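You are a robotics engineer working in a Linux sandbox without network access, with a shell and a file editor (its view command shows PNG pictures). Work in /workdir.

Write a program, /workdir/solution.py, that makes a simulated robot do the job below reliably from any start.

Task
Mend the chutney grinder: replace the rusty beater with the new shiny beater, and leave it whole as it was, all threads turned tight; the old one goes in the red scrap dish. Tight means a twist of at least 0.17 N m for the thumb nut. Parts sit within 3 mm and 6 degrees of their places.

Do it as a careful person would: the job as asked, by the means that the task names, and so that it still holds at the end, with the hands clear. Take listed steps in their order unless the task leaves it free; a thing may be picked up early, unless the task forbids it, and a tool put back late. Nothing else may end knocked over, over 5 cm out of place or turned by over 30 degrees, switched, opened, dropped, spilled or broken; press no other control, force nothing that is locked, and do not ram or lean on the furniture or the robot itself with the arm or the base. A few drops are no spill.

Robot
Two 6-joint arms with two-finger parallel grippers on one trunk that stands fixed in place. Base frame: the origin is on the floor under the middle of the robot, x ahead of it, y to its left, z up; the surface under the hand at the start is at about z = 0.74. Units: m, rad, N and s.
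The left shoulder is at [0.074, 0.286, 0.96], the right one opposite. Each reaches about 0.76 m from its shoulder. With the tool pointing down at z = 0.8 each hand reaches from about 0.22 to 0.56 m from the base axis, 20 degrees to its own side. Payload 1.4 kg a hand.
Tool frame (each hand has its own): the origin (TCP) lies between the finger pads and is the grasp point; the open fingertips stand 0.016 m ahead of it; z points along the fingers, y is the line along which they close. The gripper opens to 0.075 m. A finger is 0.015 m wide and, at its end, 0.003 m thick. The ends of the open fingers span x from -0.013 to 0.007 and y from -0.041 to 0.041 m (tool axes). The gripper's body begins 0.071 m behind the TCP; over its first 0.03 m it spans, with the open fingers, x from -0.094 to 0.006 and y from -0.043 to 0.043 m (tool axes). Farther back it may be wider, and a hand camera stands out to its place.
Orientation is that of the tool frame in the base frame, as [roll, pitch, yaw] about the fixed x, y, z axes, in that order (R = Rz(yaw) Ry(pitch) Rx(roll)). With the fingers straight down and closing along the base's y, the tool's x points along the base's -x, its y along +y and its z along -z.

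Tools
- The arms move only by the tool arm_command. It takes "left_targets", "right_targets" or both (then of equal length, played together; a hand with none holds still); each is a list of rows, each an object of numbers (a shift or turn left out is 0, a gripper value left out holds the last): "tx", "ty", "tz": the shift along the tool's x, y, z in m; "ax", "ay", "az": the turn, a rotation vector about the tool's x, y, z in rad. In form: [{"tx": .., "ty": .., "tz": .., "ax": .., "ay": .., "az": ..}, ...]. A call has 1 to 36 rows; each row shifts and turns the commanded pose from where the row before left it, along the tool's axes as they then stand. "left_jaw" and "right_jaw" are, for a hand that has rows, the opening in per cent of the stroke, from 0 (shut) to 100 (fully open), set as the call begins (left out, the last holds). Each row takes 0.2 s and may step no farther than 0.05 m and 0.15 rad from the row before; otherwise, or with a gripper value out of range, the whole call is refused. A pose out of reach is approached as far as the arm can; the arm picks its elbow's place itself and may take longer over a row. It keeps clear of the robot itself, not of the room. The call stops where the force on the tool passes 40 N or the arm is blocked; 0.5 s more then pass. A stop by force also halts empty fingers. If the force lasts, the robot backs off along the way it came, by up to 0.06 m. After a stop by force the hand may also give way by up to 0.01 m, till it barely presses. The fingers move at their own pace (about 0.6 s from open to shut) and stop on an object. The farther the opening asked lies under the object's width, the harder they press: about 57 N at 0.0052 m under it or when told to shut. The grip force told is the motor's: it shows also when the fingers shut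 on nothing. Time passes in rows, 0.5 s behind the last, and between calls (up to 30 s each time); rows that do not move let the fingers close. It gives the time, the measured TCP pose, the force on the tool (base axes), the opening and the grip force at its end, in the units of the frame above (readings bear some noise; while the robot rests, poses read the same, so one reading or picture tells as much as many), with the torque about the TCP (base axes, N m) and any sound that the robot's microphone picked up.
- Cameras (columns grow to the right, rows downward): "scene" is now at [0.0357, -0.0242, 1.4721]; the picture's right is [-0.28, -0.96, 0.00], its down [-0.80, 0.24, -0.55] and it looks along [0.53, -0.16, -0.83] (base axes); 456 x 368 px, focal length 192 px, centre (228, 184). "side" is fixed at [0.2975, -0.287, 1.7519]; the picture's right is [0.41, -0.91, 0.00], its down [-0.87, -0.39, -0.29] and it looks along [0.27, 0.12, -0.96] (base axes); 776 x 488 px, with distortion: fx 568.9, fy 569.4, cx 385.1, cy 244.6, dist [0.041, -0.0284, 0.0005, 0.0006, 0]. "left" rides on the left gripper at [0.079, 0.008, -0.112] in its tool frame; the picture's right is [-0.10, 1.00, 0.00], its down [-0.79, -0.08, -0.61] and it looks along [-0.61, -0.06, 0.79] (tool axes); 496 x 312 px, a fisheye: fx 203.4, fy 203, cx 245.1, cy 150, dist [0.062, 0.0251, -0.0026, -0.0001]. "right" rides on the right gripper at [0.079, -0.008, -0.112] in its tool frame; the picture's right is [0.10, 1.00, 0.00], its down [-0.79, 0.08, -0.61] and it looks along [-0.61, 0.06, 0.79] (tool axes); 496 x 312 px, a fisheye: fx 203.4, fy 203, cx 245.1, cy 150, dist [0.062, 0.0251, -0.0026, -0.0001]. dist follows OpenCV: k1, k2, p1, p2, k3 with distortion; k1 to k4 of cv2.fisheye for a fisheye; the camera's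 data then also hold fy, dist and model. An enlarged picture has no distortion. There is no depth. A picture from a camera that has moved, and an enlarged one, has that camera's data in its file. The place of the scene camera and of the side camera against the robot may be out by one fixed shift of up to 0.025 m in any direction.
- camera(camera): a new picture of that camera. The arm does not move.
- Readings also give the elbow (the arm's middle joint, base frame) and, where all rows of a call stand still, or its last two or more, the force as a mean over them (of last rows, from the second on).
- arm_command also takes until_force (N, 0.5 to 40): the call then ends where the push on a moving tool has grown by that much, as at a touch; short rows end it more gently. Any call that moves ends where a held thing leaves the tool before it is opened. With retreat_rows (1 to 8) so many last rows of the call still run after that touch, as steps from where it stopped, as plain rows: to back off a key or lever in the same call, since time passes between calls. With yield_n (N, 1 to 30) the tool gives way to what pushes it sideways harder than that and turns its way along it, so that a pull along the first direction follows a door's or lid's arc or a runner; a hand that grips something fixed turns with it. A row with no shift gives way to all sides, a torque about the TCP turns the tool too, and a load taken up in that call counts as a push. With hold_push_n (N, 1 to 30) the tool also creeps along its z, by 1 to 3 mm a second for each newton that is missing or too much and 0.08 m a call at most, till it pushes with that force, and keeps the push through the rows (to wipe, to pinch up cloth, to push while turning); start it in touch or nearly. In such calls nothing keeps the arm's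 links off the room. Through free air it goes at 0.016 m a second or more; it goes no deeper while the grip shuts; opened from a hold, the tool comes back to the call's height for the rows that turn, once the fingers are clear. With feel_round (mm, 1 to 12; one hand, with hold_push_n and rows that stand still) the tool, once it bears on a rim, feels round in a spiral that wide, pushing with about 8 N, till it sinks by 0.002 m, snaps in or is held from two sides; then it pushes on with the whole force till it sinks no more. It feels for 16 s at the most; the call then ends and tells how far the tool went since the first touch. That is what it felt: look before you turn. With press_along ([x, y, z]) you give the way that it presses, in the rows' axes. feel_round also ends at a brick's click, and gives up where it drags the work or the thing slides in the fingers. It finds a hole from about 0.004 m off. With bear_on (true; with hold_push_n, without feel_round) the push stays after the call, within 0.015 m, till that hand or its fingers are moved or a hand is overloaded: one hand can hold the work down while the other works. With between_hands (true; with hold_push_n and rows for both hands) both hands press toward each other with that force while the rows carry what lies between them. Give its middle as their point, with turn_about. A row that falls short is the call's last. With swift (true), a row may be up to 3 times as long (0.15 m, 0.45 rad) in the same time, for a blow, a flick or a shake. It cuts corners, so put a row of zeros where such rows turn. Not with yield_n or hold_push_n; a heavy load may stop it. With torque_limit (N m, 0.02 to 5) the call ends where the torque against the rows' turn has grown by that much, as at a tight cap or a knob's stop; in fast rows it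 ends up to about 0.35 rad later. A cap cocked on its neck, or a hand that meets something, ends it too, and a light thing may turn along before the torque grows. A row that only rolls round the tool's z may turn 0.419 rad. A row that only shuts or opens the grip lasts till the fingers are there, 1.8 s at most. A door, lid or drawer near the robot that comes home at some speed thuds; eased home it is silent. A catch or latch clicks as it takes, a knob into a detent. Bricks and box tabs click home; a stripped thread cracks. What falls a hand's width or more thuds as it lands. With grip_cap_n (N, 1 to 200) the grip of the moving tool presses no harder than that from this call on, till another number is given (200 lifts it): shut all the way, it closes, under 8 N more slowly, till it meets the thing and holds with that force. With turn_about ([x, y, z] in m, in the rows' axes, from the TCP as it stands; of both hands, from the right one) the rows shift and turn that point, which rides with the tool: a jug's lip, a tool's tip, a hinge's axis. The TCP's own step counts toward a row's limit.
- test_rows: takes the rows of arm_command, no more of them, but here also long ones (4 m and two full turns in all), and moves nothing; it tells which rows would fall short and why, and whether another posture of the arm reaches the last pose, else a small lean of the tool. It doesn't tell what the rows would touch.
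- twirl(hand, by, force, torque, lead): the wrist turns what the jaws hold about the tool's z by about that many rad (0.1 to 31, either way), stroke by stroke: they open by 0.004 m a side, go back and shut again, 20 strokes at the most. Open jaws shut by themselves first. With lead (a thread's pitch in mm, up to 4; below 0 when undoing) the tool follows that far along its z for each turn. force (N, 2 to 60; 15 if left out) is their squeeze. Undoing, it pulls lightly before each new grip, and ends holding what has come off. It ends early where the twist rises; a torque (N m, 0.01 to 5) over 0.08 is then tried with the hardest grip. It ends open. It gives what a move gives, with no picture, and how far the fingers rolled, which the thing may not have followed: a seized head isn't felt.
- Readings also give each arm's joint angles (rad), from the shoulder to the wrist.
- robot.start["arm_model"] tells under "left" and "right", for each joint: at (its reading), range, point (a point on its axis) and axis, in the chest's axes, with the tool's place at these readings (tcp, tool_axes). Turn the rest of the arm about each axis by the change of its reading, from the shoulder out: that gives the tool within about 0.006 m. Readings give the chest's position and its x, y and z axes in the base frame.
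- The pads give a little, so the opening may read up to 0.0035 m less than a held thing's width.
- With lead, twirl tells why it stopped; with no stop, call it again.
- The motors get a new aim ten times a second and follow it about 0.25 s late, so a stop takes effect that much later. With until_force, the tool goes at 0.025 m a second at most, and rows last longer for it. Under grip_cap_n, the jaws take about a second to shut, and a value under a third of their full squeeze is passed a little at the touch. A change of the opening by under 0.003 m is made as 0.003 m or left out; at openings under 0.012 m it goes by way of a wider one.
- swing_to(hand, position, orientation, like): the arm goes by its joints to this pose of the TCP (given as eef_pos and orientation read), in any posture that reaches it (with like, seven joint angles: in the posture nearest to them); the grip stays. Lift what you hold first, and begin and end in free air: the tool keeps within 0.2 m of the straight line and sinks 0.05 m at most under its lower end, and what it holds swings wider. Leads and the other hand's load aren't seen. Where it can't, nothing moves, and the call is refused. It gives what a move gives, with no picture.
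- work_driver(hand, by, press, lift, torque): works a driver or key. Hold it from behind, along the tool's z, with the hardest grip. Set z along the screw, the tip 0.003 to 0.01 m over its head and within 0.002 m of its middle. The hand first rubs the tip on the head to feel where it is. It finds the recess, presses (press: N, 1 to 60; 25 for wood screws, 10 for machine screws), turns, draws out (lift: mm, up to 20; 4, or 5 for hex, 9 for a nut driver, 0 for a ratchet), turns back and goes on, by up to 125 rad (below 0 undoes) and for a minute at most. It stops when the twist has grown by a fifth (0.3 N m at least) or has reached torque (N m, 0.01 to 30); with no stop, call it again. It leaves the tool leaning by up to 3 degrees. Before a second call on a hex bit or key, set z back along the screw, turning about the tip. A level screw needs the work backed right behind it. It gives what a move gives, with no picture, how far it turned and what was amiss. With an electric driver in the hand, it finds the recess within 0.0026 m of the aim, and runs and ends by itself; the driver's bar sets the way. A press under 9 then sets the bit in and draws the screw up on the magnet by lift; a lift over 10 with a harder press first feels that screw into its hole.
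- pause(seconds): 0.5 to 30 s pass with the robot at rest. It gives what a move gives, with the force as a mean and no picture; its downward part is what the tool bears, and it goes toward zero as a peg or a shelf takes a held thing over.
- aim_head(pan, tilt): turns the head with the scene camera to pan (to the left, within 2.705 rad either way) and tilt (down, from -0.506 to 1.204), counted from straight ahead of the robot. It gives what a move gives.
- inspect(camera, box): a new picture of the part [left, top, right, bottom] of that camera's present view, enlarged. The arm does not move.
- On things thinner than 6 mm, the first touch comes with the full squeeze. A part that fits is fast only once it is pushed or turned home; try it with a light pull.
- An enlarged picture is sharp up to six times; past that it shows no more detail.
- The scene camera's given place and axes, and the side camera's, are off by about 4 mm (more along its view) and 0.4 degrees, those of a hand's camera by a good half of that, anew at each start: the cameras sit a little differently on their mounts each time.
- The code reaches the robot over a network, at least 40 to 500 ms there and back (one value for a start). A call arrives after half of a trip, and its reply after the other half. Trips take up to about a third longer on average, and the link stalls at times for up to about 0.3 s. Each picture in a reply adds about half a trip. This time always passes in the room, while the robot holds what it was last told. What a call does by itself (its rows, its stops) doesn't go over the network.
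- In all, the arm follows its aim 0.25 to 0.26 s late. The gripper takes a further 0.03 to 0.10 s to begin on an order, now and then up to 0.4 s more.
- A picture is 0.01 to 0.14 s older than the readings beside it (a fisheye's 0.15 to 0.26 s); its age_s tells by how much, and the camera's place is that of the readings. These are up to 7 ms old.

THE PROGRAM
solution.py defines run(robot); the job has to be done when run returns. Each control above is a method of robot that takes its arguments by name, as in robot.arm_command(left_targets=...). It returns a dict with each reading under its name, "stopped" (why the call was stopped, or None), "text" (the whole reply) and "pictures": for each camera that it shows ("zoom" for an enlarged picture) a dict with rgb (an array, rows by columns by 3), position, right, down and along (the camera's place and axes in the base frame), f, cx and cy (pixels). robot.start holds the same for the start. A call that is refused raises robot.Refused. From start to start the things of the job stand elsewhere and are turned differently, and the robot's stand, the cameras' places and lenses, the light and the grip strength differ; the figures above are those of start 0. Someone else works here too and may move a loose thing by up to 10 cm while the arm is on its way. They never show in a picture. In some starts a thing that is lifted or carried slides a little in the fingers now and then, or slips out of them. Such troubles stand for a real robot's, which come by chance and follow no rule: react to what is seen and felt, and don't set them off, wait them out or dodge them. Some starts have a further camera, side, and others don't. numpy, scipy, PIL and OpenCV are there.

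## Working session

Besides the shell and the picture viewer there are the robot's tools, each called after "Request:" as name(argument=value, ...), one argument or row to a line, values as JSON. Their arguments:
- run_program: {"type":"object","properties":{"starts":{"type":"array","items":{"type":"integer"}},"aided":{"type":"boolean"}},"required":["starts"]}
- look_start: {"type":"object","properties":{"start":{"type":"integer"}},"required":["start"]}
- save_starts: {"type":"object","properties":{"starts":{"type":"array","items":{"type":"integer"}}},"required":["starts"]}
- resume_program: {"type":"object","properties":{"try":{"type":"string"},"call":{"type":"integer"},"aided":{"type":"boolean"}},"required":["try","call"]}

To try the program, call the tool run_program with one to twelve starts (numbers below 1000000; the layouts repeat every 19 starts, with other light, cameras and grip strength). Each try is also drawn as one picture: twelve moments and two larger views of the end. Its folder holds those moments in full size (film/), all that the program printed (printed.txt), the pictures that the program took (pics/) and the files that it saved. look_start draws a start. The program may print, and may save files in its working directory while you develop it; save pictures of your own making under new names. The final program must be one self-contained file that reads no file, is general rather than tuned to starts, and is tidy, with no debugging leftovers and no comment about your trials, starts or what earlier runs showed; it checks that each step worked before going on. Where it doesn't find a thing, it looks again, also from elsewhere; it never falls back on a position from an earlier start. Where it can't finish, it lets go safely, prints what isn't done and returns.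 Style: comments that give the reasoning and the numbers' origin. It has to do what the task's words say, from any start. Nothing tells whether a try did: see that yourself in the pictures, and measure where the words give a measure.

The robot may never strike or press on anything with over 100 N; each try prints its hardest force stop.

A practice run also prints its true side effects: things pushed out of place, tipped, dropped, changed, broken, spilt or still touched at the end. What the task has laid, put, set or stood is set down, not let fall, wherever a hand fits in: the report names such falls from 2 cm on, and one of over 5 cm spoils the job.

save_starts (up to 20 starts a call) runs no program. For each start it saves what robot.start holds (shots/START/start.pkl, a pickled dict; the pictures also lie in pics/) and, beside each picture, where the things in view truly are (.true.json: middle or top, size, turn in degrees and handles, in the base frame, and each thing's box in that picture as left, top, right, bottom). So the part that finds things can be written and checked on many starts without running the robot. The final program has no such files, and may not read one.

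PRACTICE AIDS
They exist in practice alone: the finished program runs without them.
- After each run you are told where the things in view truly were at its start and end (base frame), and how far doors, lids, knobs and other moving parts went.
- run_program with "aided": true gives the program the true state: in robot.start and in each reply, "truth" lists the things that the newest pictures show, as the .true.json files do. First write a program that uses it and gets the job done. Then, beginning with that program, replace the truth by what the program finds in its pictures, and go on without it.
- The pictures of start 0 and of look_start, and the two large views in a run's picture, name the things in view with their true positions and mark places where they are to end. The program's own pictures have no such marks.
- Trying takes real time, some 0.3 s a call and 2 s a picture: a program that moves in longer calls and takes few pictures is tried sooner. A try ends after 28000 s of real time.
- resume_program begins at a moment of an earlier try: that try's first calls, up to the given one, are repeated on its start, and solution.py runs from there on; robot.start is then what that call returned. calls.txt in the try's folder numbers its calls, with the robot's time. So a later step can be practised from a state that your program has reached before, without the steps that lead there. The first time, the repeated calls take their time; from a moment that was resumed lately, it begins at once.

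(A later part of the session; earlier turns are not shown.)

```bash
cd /workdir && cat src/p6_bench.py
```

```text
# ---------------------------------------------------------------- the bench

def posts_at(points, radius, height):
    return [(x, y, radius, height) for x, y, _ in points]


class Thing:
    """A thing's edges, its bulk as upright posts (x, y, radius, height), and where it was last known."""

    def __init__(self, name, shape, posts):
        self.name, self.at, self.lost, self.in_jar = name, None, False, False
        self.tumbled = False        # it has fallen, and lies askew or loose in the jar
        self.reshape(shape, posts)

    def reshape(self, shape, posts):
        self.shape, self.posts = shape, np.array(posts, float)
        self.radius = (np.hypot(self.posts[:, 0], self.posts[:, 1]) + self.posts[:, 2]).max()
        self.height = self.posts[:, 3].max()

    @property
    def middle(self):
        return self.at.p + self.at.R[:, 2] * self.height / 2

    def placed_posts(self):
        if self.lost:       # it may be anywhere round there
            return np.array([[*self.at.p[:2], self.radius + 0.1, self.at.p[2] + self.height]])
        feet = self.at.p + self.posts[:, :2] @ rot_z(self.at.yaw)[:, :2].T
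        return np.c_[feet[:, :2], self.posts[:, 2], feet[:, 2] + self.posts[:, 3]]


class Part(Thing):
    """A thing that gets picked up. The jaws read `width` on it, with the fingertips `grip` over its foot.

    Deep in the jar the hand must `lean`, or its fingers' flare meets the rim.
    """

    def __init__(self, name, shape, posts, width, grip, lean=0.0, on_stud=None):
        super().__init__(name, shape, posts)
        self.width, self.grip, self.lean = width, grip, lean
        self.loose_shape, self.stud_shape = shape, on_stud or shape
        self.outline = np.r_[shape.points[::4], circle(posts[0][2], 12)]

    def put(self, p, R, in_jar=False):
        self.at, self.in_jar = Sighting(p, R), in_jar
        self.shape = self.stud_shape if in_jar else self.loose_shape

    def holds(self, azimuth):
        """Ways to take hold: a cost, the point between the fingertips, the hand's yaw, the width there."""
        return [(0.0, self.at.p + self.grip * UP, azimuth + roll, self.width) for roll in np.arange(-8, 9) * 0.2]

    def tumbled_holds(self):
        """In the part's own axes: a point on the axis, the line along which the fingers close, the width there."""
        return [(self.height / 2, across, np.ptp(self.outline @ across) - 0.001)
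                for across in np.r_[circle(1, 42), [UP, -UP], circle(1, 42) @ self.at.R]]


class Lid(Part):
    def holds(self, azimuth):
        return [(0.0, self.at.p + self.grip * UP, self.at.yaw + flip, self.width) for flip in (0, np.pi)]


class Beater(Part):
    def __init__(self, name):
        blades = [(r * x, r * y, 0) for r in (0.014, 0.022, 0.030) for x, y, _ in circle(1, 4)]
        super().__init__(name, BEATER, [(0, 0, 0.009, BEATER_HEIGHT)] + posts_at(blades, 0.005, 0.0095),
                         0.0169, 0.011, 0.38, BEATER_ON_STUD)

    def holds(self, azimuth):
        """Over the low blades the fingers get 3.5 mm more of the hub. A blade is for a hub out of reach."""
        p, yaw = self.at.p, self.at.yaw
        holds = [(0.0, p + 0.0075 * UP, yaw + side * np.pi / 2, self.width) for side in (1, -1)]
        holds += [(0.25, *hold[1:]) for hold in super().holds(azimuth)]
        for quarter in range(4):
            point = p - 0.026 * heading(yaw + quarter * np.pi / 2) + (0.0015, 0.004)[quarter % 2] * UP
            holds += [(0.6 + 0.2 * abs(off), point, yaw + quarter * np.pi / 2 + off, 0.0075)
                      for off in np.arange(-3, 4) * 0.2]
        return holds

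    def tumbled_holds(self):
        """By the hub, from either end, so that the fingertips stop short of the blades."""
        return [(z, side * heading(yaw + off), self.width) for z, yaw in ((0.012, 0), (0.016, np.pi / 2), (0.001, np.pi / 2))
                for side in (1, -1) for off in np.arange(-2, 3) * 0.2]


LID_POSTS = [(0, 0, 0.056, 0.012), (0, 0, 0.063, 0.012), (0.081, 0, 0.018, 0.012), (0, 0, 0.02, 0.04)]
HANDLE_POSTS = [(r, 0, 0.015, 0.115) for r in (0.072, 0.087, 0.102)]
CLOSED_JAR_POSTS = [(0, 0, 0.070, 0.02), (0, 0, 0.063, 0.116), (0, 0, 0.02, 0.144)] + HANDLE_POSTS
OPEN_JAR_POSTS = [(0, 0, 0.070, 0.02)] + posts_at(circle(0.0565, 60), 0.003, 0.111) + HANDLE_POSTS


class Bench:
    """The things of the job, as far as they have been found."""

    def __init__(self):
        self.jar = Thing("jar", CLOSED_JAR, CLOSED_JAR_POSTS)
        self.tray = Thing("tray", TRAY, posts_at(TRAY.points[::2], 0.005, 0.016))
        self.dish = Thing("scrap dish", DISH, posts_at(DISH.points[::2], 0.004, 0.022))
        self.stud = Thing("stud", STUD, [(0, 0, 0.01, STUD_HEIGHT)])
        self.stud.in_jar = True
        self.lid = Lid("lid", LID, LID_POSTS, 0.0133, 0.0235, 0.0, LID_ON_JAR)
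        self.nut = Part("thumb nut", NUT, [(0, 0, 0.012, NUT_HEIGHT)], 0.0228, 0.003)
        self.collar = Part("collar", COLLAR, [(0, 0, 0.01, COLLAR_HEIGHT)], 0.0186, 0.0015, 0.3, COLLAR_ON_STUD)
        self.old, self.new = Beater("rusty beater"), Beater("shiny beater")
        self.parts = [self.lid, self.nut, self.collar, self.old, self.new]
        self.holder = None          # the other hand, as a Thing, while it holds the jar's handle
        self.limit = -np.inf        # the hands keep left of this y: the bench ends at the tray's far side

    def centre_jar_on(self, p):
        """The held jar gives way by some millimetres as it is worked on; all that is in it tells by how much."""
        for thing in [self.jar, self.stud] + [part for part in self.parts if part.in_jar]:
            thing.at.p[:2] = p[:2]

    def lies_in(self, vessel, p, margin=0.005):
        """Whether a point is that far inside the rim of the tray or the dish."""
        half = np.abs(vessel.shape.points[:, :2]).max(0) - margin
        return bool(vessel.at) and np.all(np.abs((p - vessel.at.p) @ vessel.at.R)[:2] < half)

    def level(self, p):
        """The height of what a thing lying at p rests on. Far out, the arm's frame is off by some millimetres."""
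        return next((vessel.at.p[2] + FLOOR for vessel in (self.tray, self.dish) if self.lies_in(vessel, p)), TABLE_Z)

    def in_bowl(self, p):
        return bool(self.holder and flat_distance(p, self.stud.at.p) < MOUTH_RADIUS and p[2] > TABLE_Z + 0.03)

    def floor_under(self, p):
        return self.stud.at.p[2] - FLANGE_HEIGHT if self.in_bowl(p) else self.level(p)

    def pinch(self, points):
        """How far the points that are under the jar's rim reach into its wall; 6 mm of room is ample."""
        x, y, z = (points - self.jar.at.p).T
        return np.max(np.hypot(x, y) - MOUTH_RADIUS, where=z < RIM + 0.002, initial=-0.006)

    @property
    def scrapped(self):
        return self.lies_in(self.dish, self.old.middle, 0.025)

    def patches(self, last):
        """Points 0.1 m apart, outward from this one, as far as the bench goes and the other arm leaves room."""
        low = (self.tray.at.p[0] - 0.13, self.limit)
        high = (0.85, self.jar.at.p[1] + 0.12 if self.holder else 0.25)
        points = [last + (x, y, 0) for x, y in product(np.arange(-6, 7) * 0.1, repeat=2)]
        return sorted((p for p in points if np.all((low < p[:2]) & (p[:2] < high))), key=lambda p: flat_distance(p, last))

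    def lying_besides(self, thing):
        """The other parts that are known to lie loose somewhere."""
        return [part for part in self.parts if part.at and part is not thing and not part.in_jar]

    def posts(self, ignoring=()):
        things = [self.jar, self.tray, self.dish, self.holder] + self.lying_besides(None)
        things += [self.lid] * (self.lid.in_jar and self.jar.shape is OPEN_JAR)
        if any(part.tumbled and self.in_bowl(part.middle) for part in self.parts):
            things.append(self.stud)        # at other times the fingers work right at it
        return np.concatenate([np.array([[0, 0, 0, 0.0]])] + [
            thing.placed_posts() for thing in things if thing and thing.at and thing not in ignoring])


def room_between(points, posts):
    """The least distance from points to posts (negative inside one)."""
    aside = np.hypot(points[:, :1] - posts[:, 0], points[:, 1:2] - posts[:, 1]) - posts[:, 2]
    above = points[:, 2:] - posts[:, 3]
    return float(np.where((aside > 0) & (above > 0), np.hypot(aside, above), np.maximum(aside, above)).min())


def finger_points(opening, count=11):
    depth = np.linspace(0, 0.07, count)
    outer = opening / 2 + np.clip(0.52 * depth - 0.0035, 0.003 + 0.2 * depth, 0.027)
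    return np.concatenate([np.c_[x + 0 * depth, s * outer, 0.0145 - depth]
                           for s in (1, -1) for x in (0.006, -0.55 * depth, -0.005 - 1.1 * depth)])


def body_points(opening):
    """The gripper's rail, its motor with the wrist, and the camera on its stalk, in the tool's axes."""
    half = max(0.043, opening / 2 + 0.027)
    rail = [(x, y, z) for x in (-0.094, -0.06, -0.027, 0.006) for y in np.linspace(-half, half, 5) for z in (-0.058, -0.095)]
    motor = [point + (-0.044, 0, z) for point in circle(0.045, 8) for z in (-0.13, -0.17, -0.21)]
    camera = [(0.079 + x, y, -0.112 + z) for x in (-0.04, -0.011, 0.008) for y in (-0.02, 0.02) for z in (-0.01, 0.008)]
    return np.array(rail + motor + camera)


def grasp_pose(point, yaw, lean):
    """The tool pose with the fingertips' lowest corner level with the point and the pads centred over it."""
    R = down(yaw, lean)
    return at_height(point - R @ (0.007 * lean, 0, 0.0145), point[2] - R[2] @ (0.006, 0, 0.0145)), R


def locate(thing, views, around, within, spread, taken=()):
    """Sightings of an upright thing with its foot near a point but not on one that is taken, the best first."""
    shape, step = thing.shape, 0.7 * thing.shape.spacing
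    sheet = Sheet(around - thing.radius - within, around + thing.radius + within, step)
    found = []

    def best_with(starts, reach):
        found.extend(refine(shape, views, start, spread, reach) for start in starts)
        found.sort(key=lambda sighting: -sighting.evidence)
        return found[0]

    guesses = search(shape, views, sheet, around[2], count=40)
    guesses.sort(key=lambda guess: any(flat_distance(guess.p, p) < 0.012 for p in taken))
    best = best_with(guesses[:3], 3 * step)
    # Rings that lie close together can be taken for each other, which puts the thing a little aside,
    # too near or too far. They also outweigh the edges that tell its turn. So all that is tried again.
    for _ in range(3):
        before = best
        if len(shape.yaws) > 1:
            best = best_with([Sighting(best.p, rot_z(best_yaw(shape, views, best.p)))], step)
        ray = best.p + np.median(shape.points[:, 2]) * UP - views[0].p
        level = best.p + ray / ray[2] * (around[2] - best.p[2])
        shifts = [rise * ray / ray[2] for rise in (-1.5 * spread[2], 0, 1.5 * spread[2])]
        shifts += list(circle(3 * step, 6)) if len(views) == 1 else []
        best = best_with([Sighting(level + shift, rot_z(best.yaw)) for shift in shifts], 1.5 * step)
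        if flat_distance(best.p, before.p) < step:
            break
    return found


def locate_tumbled(part, views, around, taken):
    """A sighting, if any, of a part that lies any way up within 0.06 m of a point of the floor, on no place that is taken."""
    shape, sheet = part.loose_shape, Sheet(around - 0.06, around + 0.06, 0.002)
    # Its size in the pictures changes with its height, so the search goes by layers of 14 mm.
    layers = [np.array([sheet.points(around[2] + low + rise) for rise in np.arange(7) * 0.002]) for low in (0.004, 0.018, 0.038)]

    def middle(at):
        return at.p + part.height / 2 * at.R[:, 2]

    def possible(at):
        lowest = at.p[2] + (part.outline @ at.R[2]).min()
        return lowest > around[2] - 0.006 and all(np.linalg.norm(middle(at) - p) > 0.0125 for p in taken)

    def refined(starts):
        return list(filter(possible, (refine(shape, views, at, [0.003] * 3 + [0.15] * 3, 3 * shape.spacing) for at in starts)))

    def stands_out(at):
        """With so many ways to lie, rims and clutter fit too; but they fit within 0.1 as well 8 mm further on."""
        beside = (refine(shape, views, Sighting(at.p + shift, at.R), [0.001] * 3 + [0.02] * 3, 0.001) for shift in circle(0.008, 12))
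        return at.fit > SURE and all(other.fit < at.fit - 0.17 for other in beside)

    found, turns = [], np.concatenate([Rotation.create_group(solid).as_matrix() for solid in "OI"])
    for places in layers:
        guesses = search_tumbled(shape, views, places, count=30)
        # The place is found more surely than the turn: the ends look alike, and the knurl's ridges like rims.
        found += refined(guesses + [Sighting(middle(guesses[0]) - part.height / 2 * R[:, 2], R) for R in guesses[0].R @ turns])
    found += refined([strongest(found)] if found else [])
    return next(filter(stands_out, sorted(found, key=lambda at: -at.evidence)), None)


def measure_hold(shape, view, guess):
    """A held part can slide between the pads: along them, and round the line that they close on."""
    p, R = view.tool
    found = refine(shape, [view], guess, [0.0015] * 3 + [0.03, 0.03, 0.1], 0.003)
    pads, slid = p + R @ (0, 0, 0.012), []
    for x, z, pitch in product((-0.005, 0, 0.005), (0, 0.005), (-0.25, 0, 0.25)):
        tip = turn(pitch * R[:, 1])
        start = Sighting(pads + tip @ (guess.p - pads) + R @ (x, 0, z), tip @ guess.R)
        slid.append(refine(shape, [view], start, [0.003] * 3 + [0.1] * 3, 0.003))
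    slid = strongest(slid)
    slid = strongest([slid, refine(shape, [view], slid, [0.003] * 3 + [0.1] * 3, 0.002)])
    return slid if slid.evidence > 1.05 * found.evidence + 2 else found


# ---------------------------------------------------------------- a hand at the bench

class Slipped(Failed):
    """What the hand held has left it."""

    def __init__(self, part):
        super().__init__(f"the {part.name} slipped out of the fingers")
        self.part = part


Plan = namedtuple("Plan", "cost p R detail")

# The least fit that counts as a sighting: clean edges give 0.6 to 0.9, clutter gives about 0.3. A part
# known to be on the stud may do with less, as the jar's wall hides and shades some of it.
SURE, LIKELY = 0.45, 0.35
TIGHT = 0.008       # the jaws' play round a part where room is short; elsewhere it is 0.016 m


class Hand(Arm):
    """An arm that knows what stands on the bench and what it holds."""

    def __init__(self, robot, hand, bench):
        super().__init__(robot, hand)
        self.bench, self.held, self.parked = bench, None, np.array([0.27, 0.31 * self.side, 1.0])
        self.hold, self.hold_width = None, 0.0      # the held part's pose in the tool's axes; the jaws' reading

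    def _send(self, rows, jaw=None, **options):
        done = super()._send(rows, jaw, **options)
        if self.held and self.width < 0.5 * self.hold_width:
            part, p = self.held, self.held_at().p
< truncated lines 290-355 >
...elf.margin(nearer, R) > margin - 1e-6:
                return nearer, R
        return p, R

    def above(self, p, R, rise):
        return self.drawn_in(p + rise * UP, R, min(0.1, self.margin(p, R)))

    def way_to(self, p, R, opening):
        """Up, across and down, no higher than it takes to pass everything by 2 cm."""
        start, ways = (self.p, self.R), []
        if flat_distance(self.p, p) < 0.01 and np.linalg.norm(turn_of(self.R.T @ R)) < 0.1:
            return self.line(start, (p, R))
        for z in np.arange(min(self.p[2], p[2]), 1.05, 0.015):
            first, last = self.above(*start, max(z - self.p[2], 0)), self.above(p, R, max(z - p[2], 0))
            margin = min(0.1, self.margin(*first), self.margin(*last))
            across = [self.drawn_in(*pose, margin) for pose in self.line(first, last, 0.03, 0.13)]
            if min(self.margin(*pose) for pose in across) > -0.02:
                room = self.clearance([first] + across, opening)
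                ways.append((room, self.line(start, first) + [first] + across + [last] + self.line(last, (p, R))))
                if room > 0.02:
                    break
        most = max([room for room, _ in ways], default=0)
        if most < 0.001:
            raise Failed(f"the {self.hand} hand has no clear way to {np.round(p, 2)}")
        return next(way for room, way in ways if room > min(most, 0.02) - 0.002)

    def travel(self, p, R, opening=None):
        for _ in range(3):
            self.unsure = True
            if self.follow(self.way_to(p, R, max(self.width, opening or 0)), rest=1, jaw=opening):
                return
        raise Failed(f"the {self.hand} arm is blocked on its way to {np.round(p, 2)}")

    def rise(self, height, step=0.02, **options):
        return self.move(*self.above(self.p, self.R, height), step=step, **options)

    def park(self):
        if np.linalg.norm(self.p - self.parked) > 0.02:
            self.travel(self.parked, down(0.0))

    # ------------------------------------------------------------ looking at things

    def sight(self, thing, within=0.015, around=None):
        """Looks whether the thing is about where it is thought to be; if so, notes where exactly."""
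        around = thing.at.p if around is None else around
        view = self.look(around + thing.height / 2 * UP, thing.radius + within)
        # A large thing shows its distance well; a small one is better placed by what it lies on.
        spread = [0.004, 0.004, 0.003 if thing.radius > 0.05 else 0.0015, 0.004, 0.004, 0.1]
        # The two beaters look alike, and their hubs like the collar.
        taken = [part.at.p for part in self.bench.lying_besides(thing) if part is not self.held and thing.radius < 0.05]
        sightings = locate(thing, [view], around, within, spread, taken)
        found = sightings[0]
        if thing.radius > 0.05 and not thing.lost and flat_distance(found.p, thing.at.p) < 0.02:
            # Few of its edges tell the turn, so a thing that hasn't moved has turned only if that shows clearly.
            kept = refine(thing.shape, [view], Sighting(found.p, rot_z(thing.at.yaw)), spread, 0.006)
            if abs(wrap(found.yaw - kept.yaw)) > 0.3 and kept.evidence > 0.9 * found.evidence:
                dbg("NOTE kept yaw", kept.evidence, found.evidence, kept.yaw, found.yaw)  # DEV
                found = kept
        log_sighting(self, thing, view, [found] + sightings[1:])  # DEV
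        if found.fit < (LIKELY if thing.in_jar and not thing.lost else SURE):
            return False
        thing.at, thing.lost = found, False
        if thing.in_jar:
            self.bench.centre_jar_on(thing.at.p)
        return True

    def still_there(self, thing):
        """Whether a large thing's edges, as far as they show from here, are where they were."""
        view = self.look()
        found = refine(thing.shape, [view], thing.at, [0.003] * 3 + [0.004, 0.004, 0.02], 0.005)
        log_sighting(self, thing, view, [found])  # DEV
        return found.fit > SURE and flat_distance(found.p, thing.at.p) < 0.008

    def overlook(self, target, radius, bearing=0.0, mouth=None):
        """Goes where the camera has a near, steep and open view of a patch, from the bearing if it can."""
        patch, place = target + np.r_[circle(radius, 12), circle(radius / 2, 6)], self.errors.camera_in_tool()[0]
        plans, self.lens.mouth = [], mouth
        for roll, lean, distance, ray in product((0, 0.6, -0.6, 1.2, -1.2), (0, 0.25, 0.5, 0.75), (0.2, 0.26, 0.33),
                                                 ((-0.15, 0, 1), (-0.4, 0, 1), (-0.4, 0.55, 1), (-0.4, -0.55, 1))):
            R = down(self.azimuth(target) + roll, lean)
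            ray = R @ ray / np.linalg.norm(ray)
            p = target - distance * ray - R @ place
            if p[2] > TABLE_Z + 0.08 and self.margin(p, R) > 0.05:
                lens = self.lens_at(p, R)
                hidden = 1 - lens.shows(patch, lens.project(patch)).mean()
                plans.append(Plan(hidden + distance / ray[2] ** 2 + 0.2 * abs(roll - bearing), p, R, None))
        plan = self.best_of(plans, self.width)
        if plan:
            self.travel(plan.p, plan.R)
        return plan is not None

    def view(self, thing, within=0.03):
        """Like sight(), but first goes where all of the thing shows."""
        return self.overlook(thing.middle, thing.radius + 0.01) and self.sight(thing, within)

    def find(self, thing):
        """Looks where the thing was last known, then searches the bench outward from there."""
        patches = self.bench.patches(thing.at.p)
        if thing.in_jar:
            if any(self.overlook(thing.middle, thing.radius, bearing) and self.sight(thing) for bearing in (0, -0.6, 0.6)):
                return
            raise Failed(f"the {thing.name} is not in its place")
        thing.lost = True
        if self.view(thing):
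            return
        for patches, bearing in ((patches[:9], 0.0), (patches[:9], -1.2), (patches[9:], 0.0)):
            for p in patches:
                p = at_height(p, self.bench.level(p) if isinstance(thing, Part) else TABLE_Z)
                if self.overlook(p + thing.height / 2 * UP, thing.radius + 0.05, bearing):
                    if self.sight(thing, 0.06, p) and self.view(thing):
                        return
                    thing.lost = True
        raise Failed(f"the {thing.name} is nowhere to be seen")

    def sight_tumbled(self, part, around):
        """Looks from four sides for a part that lies any way up round this point of the bench or of the jar's floor."""
        bench, shape, views = self.bench, part.loose_shape, []
        mouth = at_height(around, bench.jar.at.p[2] + RIM) if bench.in_bowl(around) else None
        for bearing in (1.2, 0.0, -0.6, -1.2):
            with suppress(Failed):      # the other arm may be in the way of a side
                if self.overlook(around + 0.012 * UP, 0.05, bearing, mouth):
                    views.append(self.look(around + 0.012 * UP, 0.065))
                    views[-1].mouth = mouth
        if not views:
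            return False
        found = locate_tumbled(part, views, around, [other.middle for other in bench.parts if other.at and other is not part])
        log_tumbled(self, part, views, around, found)  # DEV
        if found is None:
            return False
        if part is bench.collar and found.tilt > np.pi / 2:     # its ends are alike
            found = Sighting(found.p + part.height * found.R[:, 2], found.R @ rot_x(np.pi))
        on_stud = bench.in_bowl(found.p) and flat_distance(found.p, bench.stud.at.p) < 0.004 and found.tilt < 0.15
        part.lost, part.tumbled = False, not on_stud and (found.tilt > 0.15 or found.p[2] > bench.level(found.p) + 0.006)
        part.put(found.p, found.R if part.tumbled else rot_z(found.yaw), on_stud)
        return True

    def find_tumbled(self, part):
        """Searches outward from where the part was last known; what is near the open jar is likely to be in it."""
        bench, last = self.bench, part.at.p
        places = [at_height(p, bench.level(p)) for p in bench.patches(last)[:16]]
        if bench.holder:
            places.insert(int(flat_distance(last, bench.stud.at.p) / 0.07), bench.stud.at.p - FLANGE_HEIGHT * UP)
        part.lost = True
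        if not any(self.sight_tumbled(part, around) for around in places[:2] + places):
            raise Failed(f"the {part.name} is nowhere to be seen")

    def check_hold(self):
        """Measures how the held part sits in the fingers, for it may have slid. False if it doesn't show."""
        part, guess = self.held, self.held_at()
        view = self.look(guess.p + guess.R[:, 2] * part.height / 2, part.radius + 0.012)
        view.covers = gripper_solids(self.width)
        found = measure_hold(part.loose_shape, view, guess)
        log_sighting(self, part, view, [found], guess)  # DEV
        if found.fit > SURE:
            p, R = view.tool
            self.hold = Sighting((found.p - p) @ R, R.T @ found.R)
        return found.fit > SURE

    # ------------------------------------------------------------ taking hold and letting go

    def plan_grasp(self, part, leans, yaws=None, dearest=np.inf):
        azimuth = self.azimuth(part.at.p)
        plans = [Plan(cost + 0.3 * abs(lean - leans[0]), *grasp_pose(point, yaw, lean), (point, width))
                 for cost, point, yaw, width in part.holds(azimuth) for lean in leans
                 if cost <= dearest and (yaws is None or abs(wrap(yaw - np.mean(yaws))) <= np.ptp(yaws) / 2)]
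        return self.best_of(plans, part.width + 0.016, [part])

    def plan_tumbled_grasp(self, part):
        """On the bench, prefers a hold by which the hand, leaning from -0.55 to 0.9 rad, can turn the part upright.

        The jar's mouth hardly lets the fingers down to its floor, so there the hold with most room is best.
        """
        bench, axis, in_bowl, plans = self.bench, part.at.R[:, 2], self.bench.in_bowl(part.middle), []
        uprights = np.array([down(0, lean)[2] for lean in np.linspace(-0.55, 0.9, 15)])
        # The fingertips go 4 mm past the point; for a part that lies between the blades, they stop over those.
        past = -0.002 if in_bowl and not isinstance(part, Beater) else 0.004
        for (z, across, width), lean in product(part.tumbled_holds(), np.arange(-6, 10) * 0.1):
            point, across = part.at.p + z * axis, part.at.R @ across
            R = rot_z(np.arctan2(-across[0], across[1])) @ rot_x(np.arcsin(np.clip(across[2], -1, 1))) @ down(0, lean)
            p, fingers = point - R @ (0.001, 0, 0.0145 - past), finger_points(width + TIGHT, 36) @ R.T
            p[2] = max(p[2], bench.floor_under(part.middle) + 0.0015 - fingers[:, 2].min())
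            cost = 0.5 * np.arccos(np.clip((uprights @ (axis @ R)).max(), -1, 1)) + 0.3 * abs(across[2])
            pinch = bench.pinch(p + np.r_[fingers, body_points(width + TIGHT) @ R.T]) if in_bowl else 0
            # The held jar gives way by 5 mm to some 15 N. The hand has to be able to come straight down.
            if abs(across[2]) < 0.55 and (point - part.middle) @ R[:, 2] < 1e-4 and pinch < 0.005:
                if self.margin(p + 0.07 * UP, R) > 0.1:
                    plans.append(Plan(0.2 * cost + 200 * pinch if in_bowl else cost, p, R, (point, width)))
        return self.best_of(plans, part.width + TIGHT, [part] + [bench.jar] * in_bowl)

    def grasp(self, part, planner):
        """Shuts the fingers on the part, having seen it from just above. False if planner() has no way to."""
        opening = part.width + 0.016
        for _ in range(8):
            plan = planner()
            if plan is None:
                return False
            self.travel(*self.above(plan.p, plan.R, 0.04), opening)
            if not self.sight(part):
                self.find(part)
                continue
            first, plan = plan, planner()
            if plan is None or flat_distance(plan.p, first.p) > 0.008 or np.linalg.norm(turn_of(plan.R.T @ first.R)) > 0.25:
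                continue        # it lies elsewhere than was thought: look again from over the new place
            if self.close_on(part, plan, opening):
                return True
        raise Failed(f"the fingers get no proper hold of the {part.name}")

    def close_on(self, part, plan, opening):
        """Comes down from over the planned hold and shuts; draws back if the jaws don't read the part's width."""
        self.move(*self.above(plan.p, plan.R, 0.015))
        if self.move(plan.p, plan.R, step=0.006, rest=1):
            self.settle(0.0008, tries=3)
            point, width = plan.detail
            # A fallen part may be met by its corners, and turn square as the jaws shut.
            if (0.6 * width if part.tumbled else width - 0.002) < self.grip(0) < width + 0.002:
                p, R = self.pose()
                centred = part.at.p - R[:, 1] * ((point - p) @ R[:, 1])      # the jaws centre what they close on
                self.held, self.hold_width = part, self.width
                self.hold = Sighting((centred - p) @ R, R.T @ part.at.R)
                return True
            self.grip(opening)
        self.rise(0.04)
        return False

    def let_go(self, in_jar=False):
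        part, at = self.held, self.held_at()
        self.held = None
        part.put(at.p if in_jar else at_height(at.p, self.bench.level(at.p)), rot_z(at.yaw), in_jar)
        self.grip(self.hold_width + 0.016)

    def set_down(self, planner, onto):
        """Lowers the held part onto the place that planner() gives in the tray or dish, lets go and draws back."""
        def hover():
            plan = planner()
            if plan is None:
                raise Failed(f"there is no way to set the {self.held.name} down")
            self.travel(*self.above(plan.p, plan.R, 0.025))
            return plan

        slack = 0.005
        for tries in range(4):
            plan, before = hover(), self.held_at()
            self.check_hold()
            if tries == 0 and not self.still_there(onto):
                self.find(onto)
                continue
            after = self.held_at()
            if np.linalg.norm(after.p - before.p) > 0.002 or np.linalg.norm(turn_of(after.R @ before.R.T)) > 0.06:
                plan = hover()
            self.settle(0.0015, tries=2, upright=False)
            self.move(plan.p - 0.001 * UP, plan.R, step=0.006, rest=1)
            if self.pose()[0][2] < plan.p[2] + slack:
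                self.let_go()
                self.rise(0.04)
                return
            self.rise(0.04)     # something lies under it, so a part may have been moved
            for part in self.bench.lying_besides(self.held):
                self.find(part)
            slack = 0.015       # with all parts placed anew, what it meets can only be the floor
        raise Failed(f"the {self.held.name} doesn't come down on the {onto.name}")
```

```bash
cd /workdir && grep -nE "" runs/056_start8/out.txt | sed -n '470,540p' | cut -c1-200
```

```text
470:  . r t773.6 n3 {'jaw': 0.0} [ 0.3137 -0.2616  0.761 ] e [0.8 0.2 0.3] [ 0.2  0.1 -0.1] F [-2.3  0.2  0.9] T [ 0.01 -0.01  0.01] w 0.0226 g 58.2 
471:  . r t775.0 n3  [ 0.3136 -0.2616  0.7782] e [ 0.7  0.1 -2.4] [ 0.2  0.2 -0.1] F [ 0.3 -0.5 -3. ] T [-0.05 -0.07 -0.04] w 0.0235 g 0.7 
472:  . r t776.0 n1 {'swing': 1} [ 0.3138 -0.2614  0.7779] e [ 0.9  0.3 -2.7] [ 0.2  0.2 -0.1] F [-1.3  0.2  0.8] T [-0.04 -0.03 -0.02] w 0.0 g 44.8 ['stopped (right hand): the held thing left the too
473:  . r t780.8 n19  [ 0.3967 -0.0866  0.8788] e [ 1.  -1.2 -2. ] [-0.2  0.3 -0.3] F [4.9 3.5 0.6] T [-0.09 -0.03 -0.07] w 0.0 g 44.5 
474:NOTE the thumb nut slipped out of the fingers
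475:  . r t782.4 n3 {'jaw': 51.73} [ 0.3963 -0.0867  0.8781] e [ 0.6 -1.3 -2.7] [-0.2  0.3 -0.3] F [ 0.3  0.2 -0.9] T [-0.06  0.02 -0.02] w 0.0389 g 0.0 
476:  . r t783.8 n3  [ 0.3977 -0.0867  0.9168] e [ 2.  -1.4 -4.1] [-0.   0.1 -0.4] F [ 0.4 -0.1 -1.5] T [-0.03 -0.05 -0.03] w 0.0389 g 0.0 
477:  . r t784.8 n1 {'swing': 1} [ 0.3965 -0.0852  0.9194] e [ 0.7  0.1 -1.5] [ 0.   0.  -0.1] F [ 2.4  1.8 -1. ] T [ 0.01 -0.07 -0.03] w 0.0389 g 0.0 
478:  . r t787.2 n8  [ 0.4038 -0.0879  0.8721] e [-1.7 -0.4 -1.1] [-0.   0.3 -0.3] F [ 3.3  2.4 -0.2] T [ 0.01  0.04 -0.04] w 0.0389 g 0.0 
479:  view 79 r
480:  . r t788.7 n1 {'swing': 1} [ 0.4046 -0.0876  0.8725] e [-0.9 -0.1 -0.7] [ 0.1  0.2 -0.3] F [-2.9 -1.7 -1.3] T [ 0.    0.01 -0.01] w 0.0389 g 0.1 
481:  . r t792.5 n15  [ 0.4295 -0.07    0.8934] e [-1.5  0.8 -1.1] [-0.1  0.4  0.3] F [4.2 3.  0.2] T [0.03 0.06 0.01] w 0.0389 g 0.0 
482:  view 80 r
483:  . r t793.9 n1 {'swing': 1} [ 0.4295 -0.07    0.8934] e [-1.5  0.8 -1.1] [-0.1  0.4  0.3] F [4.  2.  0.1] T [0.01 0.05 0.05] w 0.0389 g 0.1 
484:  . r t796.7 n10  [ 0.439  -0.0825  0.8948] e [0.4 1.7 0.4] [0.5 0.  0.6] F [-1.9 -0.8 -0.3] T [ 0.04 -0.02  0.01] w 0.0389 g 0.1 
485:  view 81 r
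486:  . r t798.2 n1 {'swing': 1} [ 0.4391 -0.0826  0.8948] e [0.5 1.6 0.4] [0.5 0.  0.6] F [-1.9 -1.5 -0.6] T [ 0.05 -0.02  0.04] w 0.0389 g 0.1 
487:  . r t800.9 n10  [ 0.4216 -0.0862  0.8749] e [1.4 0.  1.8] [-0.1 -0.7  0.5] F [-1.1 -0.4  1.5] T [ 0.01 -0.04  0.02] w 0.0389 g 0.0 
488:  view 82 r
489:TUM thumb nut v79 IN [ 0.4131 -0.0897  0.7955] tilt 0 fit 0.00 true [0.315, -0.262, 0.753] 0 [ 98. 172.  42.]
490:  . r t817.1 n1 {'swing': 1} [ 0.4208 -0.087   0.8734] e [ 0.5 -0.8  0.2] [-0.1 -0.5  0.3] F [-2.2 -1.4  0.6] T [-0.03 -0.04  0.05] w 0.0389 g 0.1 
491:  . r t822.7 n24  [ 0.393  -0.1077  0.8828] e [ 0.  -0.5  0.4] [-0.   0.3 -0. ] F [0.6 0.  0.9] T [-0.03  0.02 -0.02] w 0.0389 g 0.0 
492:  view 83 r
493:  . r t824.2 n1 {'swing': 1} [ 0.393  -0.1077  0.8828] e [ 0.  -0.5  0.4] [-0.   0.3 -0. ] F [ 0.6  0.  -0.3] T [-0.04  0.01  0.  ] w 0.0389 g 0.1 
494:  . r t827.9 n15  [ 0.376  -0.0918  0.8842] e [-0.7 -0.5  1.8] [0.1 0.  0.2] F [-1.  -0.1  0.7] T [-0.02  0.04  0.06] w 0.0389 g 0.2 
495:  view 84 r
496:  . r t829.4 n1 {'swing': 1} [ 0.376  -0.0918  0.8841] e [-0.7 -0.5  1.7] [0.1 0.1 0.2] F [-1.4 -0.2  1.4] T [-0.03  0.02  0.05] w 0.0389 g 0.1 
497:  . r t832.2 n10  [ 0.3776 -0.0789  0.8843] e [-0.2  0.5  1.9] [-0.   0.2  0.5] F [-0.3  0.   2.1] T [-0.01  0.03  0.04] w 0.0389 g 0.0 
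498:  view 85 r
499:  . r t833.7 n1 {'swing': 1} [ 0.3775 -0.0789  0.8841] e [-0.3  0.5  1.7] [-0.   0.3  0.5] F [2.1 1.6 2.1] T [-0.01  0.04  0.05] w 0.0389 g 0.1 
500:  . r t836.5 n10  [ 0.3848 -0.0707  0.884 ] e [-0.7 -0.3  1.6] [-0.   0.1  0.4] F [ 1.  -0.1  1.5] T [0.   0.06 0.05] w 0.0389 g 0.0 
501:  view 86 r
502:TUM thumb nut v83 out [ 0.3964 -0.0873  0.749 ] tilt 0 fit 0.00 true [0.315, -0.262, 0.753] 0 [ 81. 175.  -4.]
503:  . r t854.5 n1 {'swing': 1} [ 0.3841 -0.0706  0.8832] e [-1.4 -0.2  0.8] [-0.1  0.2  0.3] F [ 0.3 -0.9  1.5] T [-0.03  0.01  0.02] w 0.0389 g 0.2 
504:  . r t860.2 n24  [ 0.4049 -0.0875  0.8746] e [-0.6  0.   1.4] [ 0.  -0.  -0.3] F [-0.5 -1.6  0.6] T [-0.01  0.01  0.  ] w 0.0389 g 0.0 
505:  view 87 r
506:  . r t861.6 n1 {'swing': 1} [ 0.4046 -0.0881  0.8739] e [-0.9 -0.6  0.7] [-0.1  0.1 -0.2] F [-1.  -0.6  0.3] T [ 0.    0.   -0.01] w 0.0389 g 0.1 
507:  . r t865.5 n15  [ 0.4299 -0.0707  0.8934] e [-1.1  0.1 -1.1] [-0.2  0.3  0.5] F [4.2 2.7 0.4] T [0.01 0.04 0.05] w 0.0389 g 0.0 
508:  view 88 r
509:  . r t866.9 n1 {'swing': 1} [ 0.4298 -0.0707  0.8934] e [-1.2  0.1 -1.1] [-0.2  0.3  0.5] F [ 4.   2.2 -0.5] T [-0.01  0.07  0.04] w 0.0389 g 0.1 
510:  . r t869.7 n10  [ 0.4387 -0.083   0.8946] e [0.1 1.2 0.2] [ 0.4 -0.   0.3] F [-0.7 -0.2  0. ] T [0.01 0.01 0.08] w 0.0389 g 0.1 
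511:  view 89 r
512:  . r t871.1 n1 {'swing': 1} [ 0.4387 -0.083   0.8946] e [0.1 1.2 0.2] [ 0.4 -0.   0.3] F [-0.5  0.5 -0.2] T [ 0.02 -0.01 -0.01] w 0.0389 g 0.2 
513:  . r t873.9 n10  [ 0.4215 -0.0865  0.8737] e [ 1.3 -0.3  0.5] [-0.2 -0.5  0.5] F [0.5 0.7 0.8] T [-0.02 -0.04  0.01] w 0.0389 g 0.1 
514:  view 90 r
515:TUM thumb nut v87 IN [ 0.4131 -0.0897  0.7955] tilt 0 fit 0.00 true [0.315, -0.262, 0.753] 0 [ 98. 172.  42.]
516:  . r t889.7 n1 {'swing': 1} [ 0.4212 -0.0868  0.8732] e [ 0.9 -0.6  0. ] [-0.3 -0.5  0.5] F [-0.2  0.8  0.3] T [-0.02 -0.05  0.04] w 0.0389 g 0.2 
517:  . r t895.3 n24  [ 0.3925 -0.108   0.8833] e [-0.5 -0.8  0.9] [-0.   0.3 -0.4] F [2.  1.9 0.2] T [-0.06  0.03 -0.04] w 0.0389 g 0.0 
518:  view 91 r
519:  . r t896.8 n1 {'swing': 1} [ 0.3924 -0.108   0.8832] e [-0.6 -0.8  0.8] [-0.   0.3 -0.4] F [2.1 0.9 0.7] T [-0.02  0.02 -0.04] w 0.0389 g 0.0 
520:  . r t900.5 n15  [ 0.3766 -0.0918  0.8839] e [-0.1 -0.5  1.5] [-0.   0.1  0.2] F [-0.1  0.8  0.9] T [0.   0.   0.04] w 0.0389 g 0.0 
521:  view 92 r
522:  . r t902.0 n1 {'swing': 1} [ 0.3763 -0.0915  0.8836] e [-0.4 -0.2  1.2] [-0.   0.1  0.2] F [-1.8 -1.1  0.4] T [-0.03  0.04  0.03] w 0.0389 g 0.1 
523:  . r t904.8 n10  [ 0.3774 -0.0796  0.8839] e [-0.4 -0.1  1.5] [ 0.1 -0.   0.3] F [1.  1.1 1.3] T [0.   0.05 0.04] w 0.0389 g 0.0 
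524:  view 93 r
525:  . r t906.2 n1 {'swing': 1} [ 0.3773 -0.0797  0.8837] e [-0.5 -0.3  1.3] [ 0.1 -0.   0.3] F [-0.4 -0.3  0.9] T [0.02 0.04 0.01] w 0.0389 g 0.0 
526:  . r t909.0 n10  [ 0.3844 -0.0707  0.8822] e [-1.1 -0.3 -0.2] [0.1 0.2 0.3] F [-3.2 -1.9 -1.2] T [-0.01 -0.01  0.02] w 0.0389 g 0.2 
527:  view 94 r
528:TUM thumb nut v91 out [ 0.3964 -0.0873  0.749 ] tilt 0 fit 0.00 true [0.315, -0.262, 0.753] 0 [ 81. 175.  -4.]
529:  . r t927.5 n1 {'swing': 1} [ 0.3854 -0.0705  0.8825] e [-0.1 -0.1  0.1] [0.1 0.  0.2] F [-4.  -1.6 -0.8] T [ 0.01 -0.03  0.03] w 0.0389 g 0.0 
530:  . r t933.5 n26  [ 0.289  -0.0889  0.9041] e [-0.  -0.8  0.9] [-0.4 -0.1 -0.2] F [ 0.8 -0.6  2.1] T [-0.01  0.02 -0.03] w 0.0389 g 0.0 
531:  view 95 r
532:  . r t935.0 n1 {'swing': 1} [ 0.2889 -0.0889  0.904 ] e [-0.1 -0.8  0.8] [-0.4 -0.1 -0.2] F [-0.2 -1.1  0.4] T [-0.05  0.01 -0.02] w 0.0389 g 0.0 
533:  . r t938.8 n15  [ 0.2587 -0.1109  0.946 ] e [ 0.4  1.1 -1.4] [0.4 0.3 0.3] F [-0.7 -0.4 -1.8] T [ 0.05 -0.04  0.  ] w 0.0389 g 0.0 
534:  view 96 r
535:  . r t940.2 n1 {'swing': 1} [ 0.2585 -0.1108  0.9462] e [ 0.2  1.2 -1.2] [0.4 0.3 0.3] F [ 0.3  0.3 -0.5] T [ 0.06 -0.02  0.02] w 0.0389 g 0.1 
536:  . r t943.0 n10  [ 0.2958 -0.0796  0.9042] e [-1.4  0.4  1. ] [0.  0.1 0.4] F [ 0.4 -0.5  1.8] T [0.01 0.06 0.04] w 0.0389 g 0.1 
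537:  view 97 r
538:  . r t944.5 n1 {'swing': 1} [ 0.2957 -0.0797  0.9041] e [-1.5  0.3  0.9] [-0.1  0.1  0.4] F [ 0.  -0.5  0.7] T [0.   0.05 0.01] w 0.0389 g 0.1 
539:  . r t947.4 n11  [ 0.3346 -0.0994  0.899 ] e [ 0.  -0.9  0.9] [-0.1 -0.2  0.3] F [ 0.  -0.1  1.2] T [-0.07  0.03  0.02] w 0.0389 g 0.0 
540:  view 98 r
```

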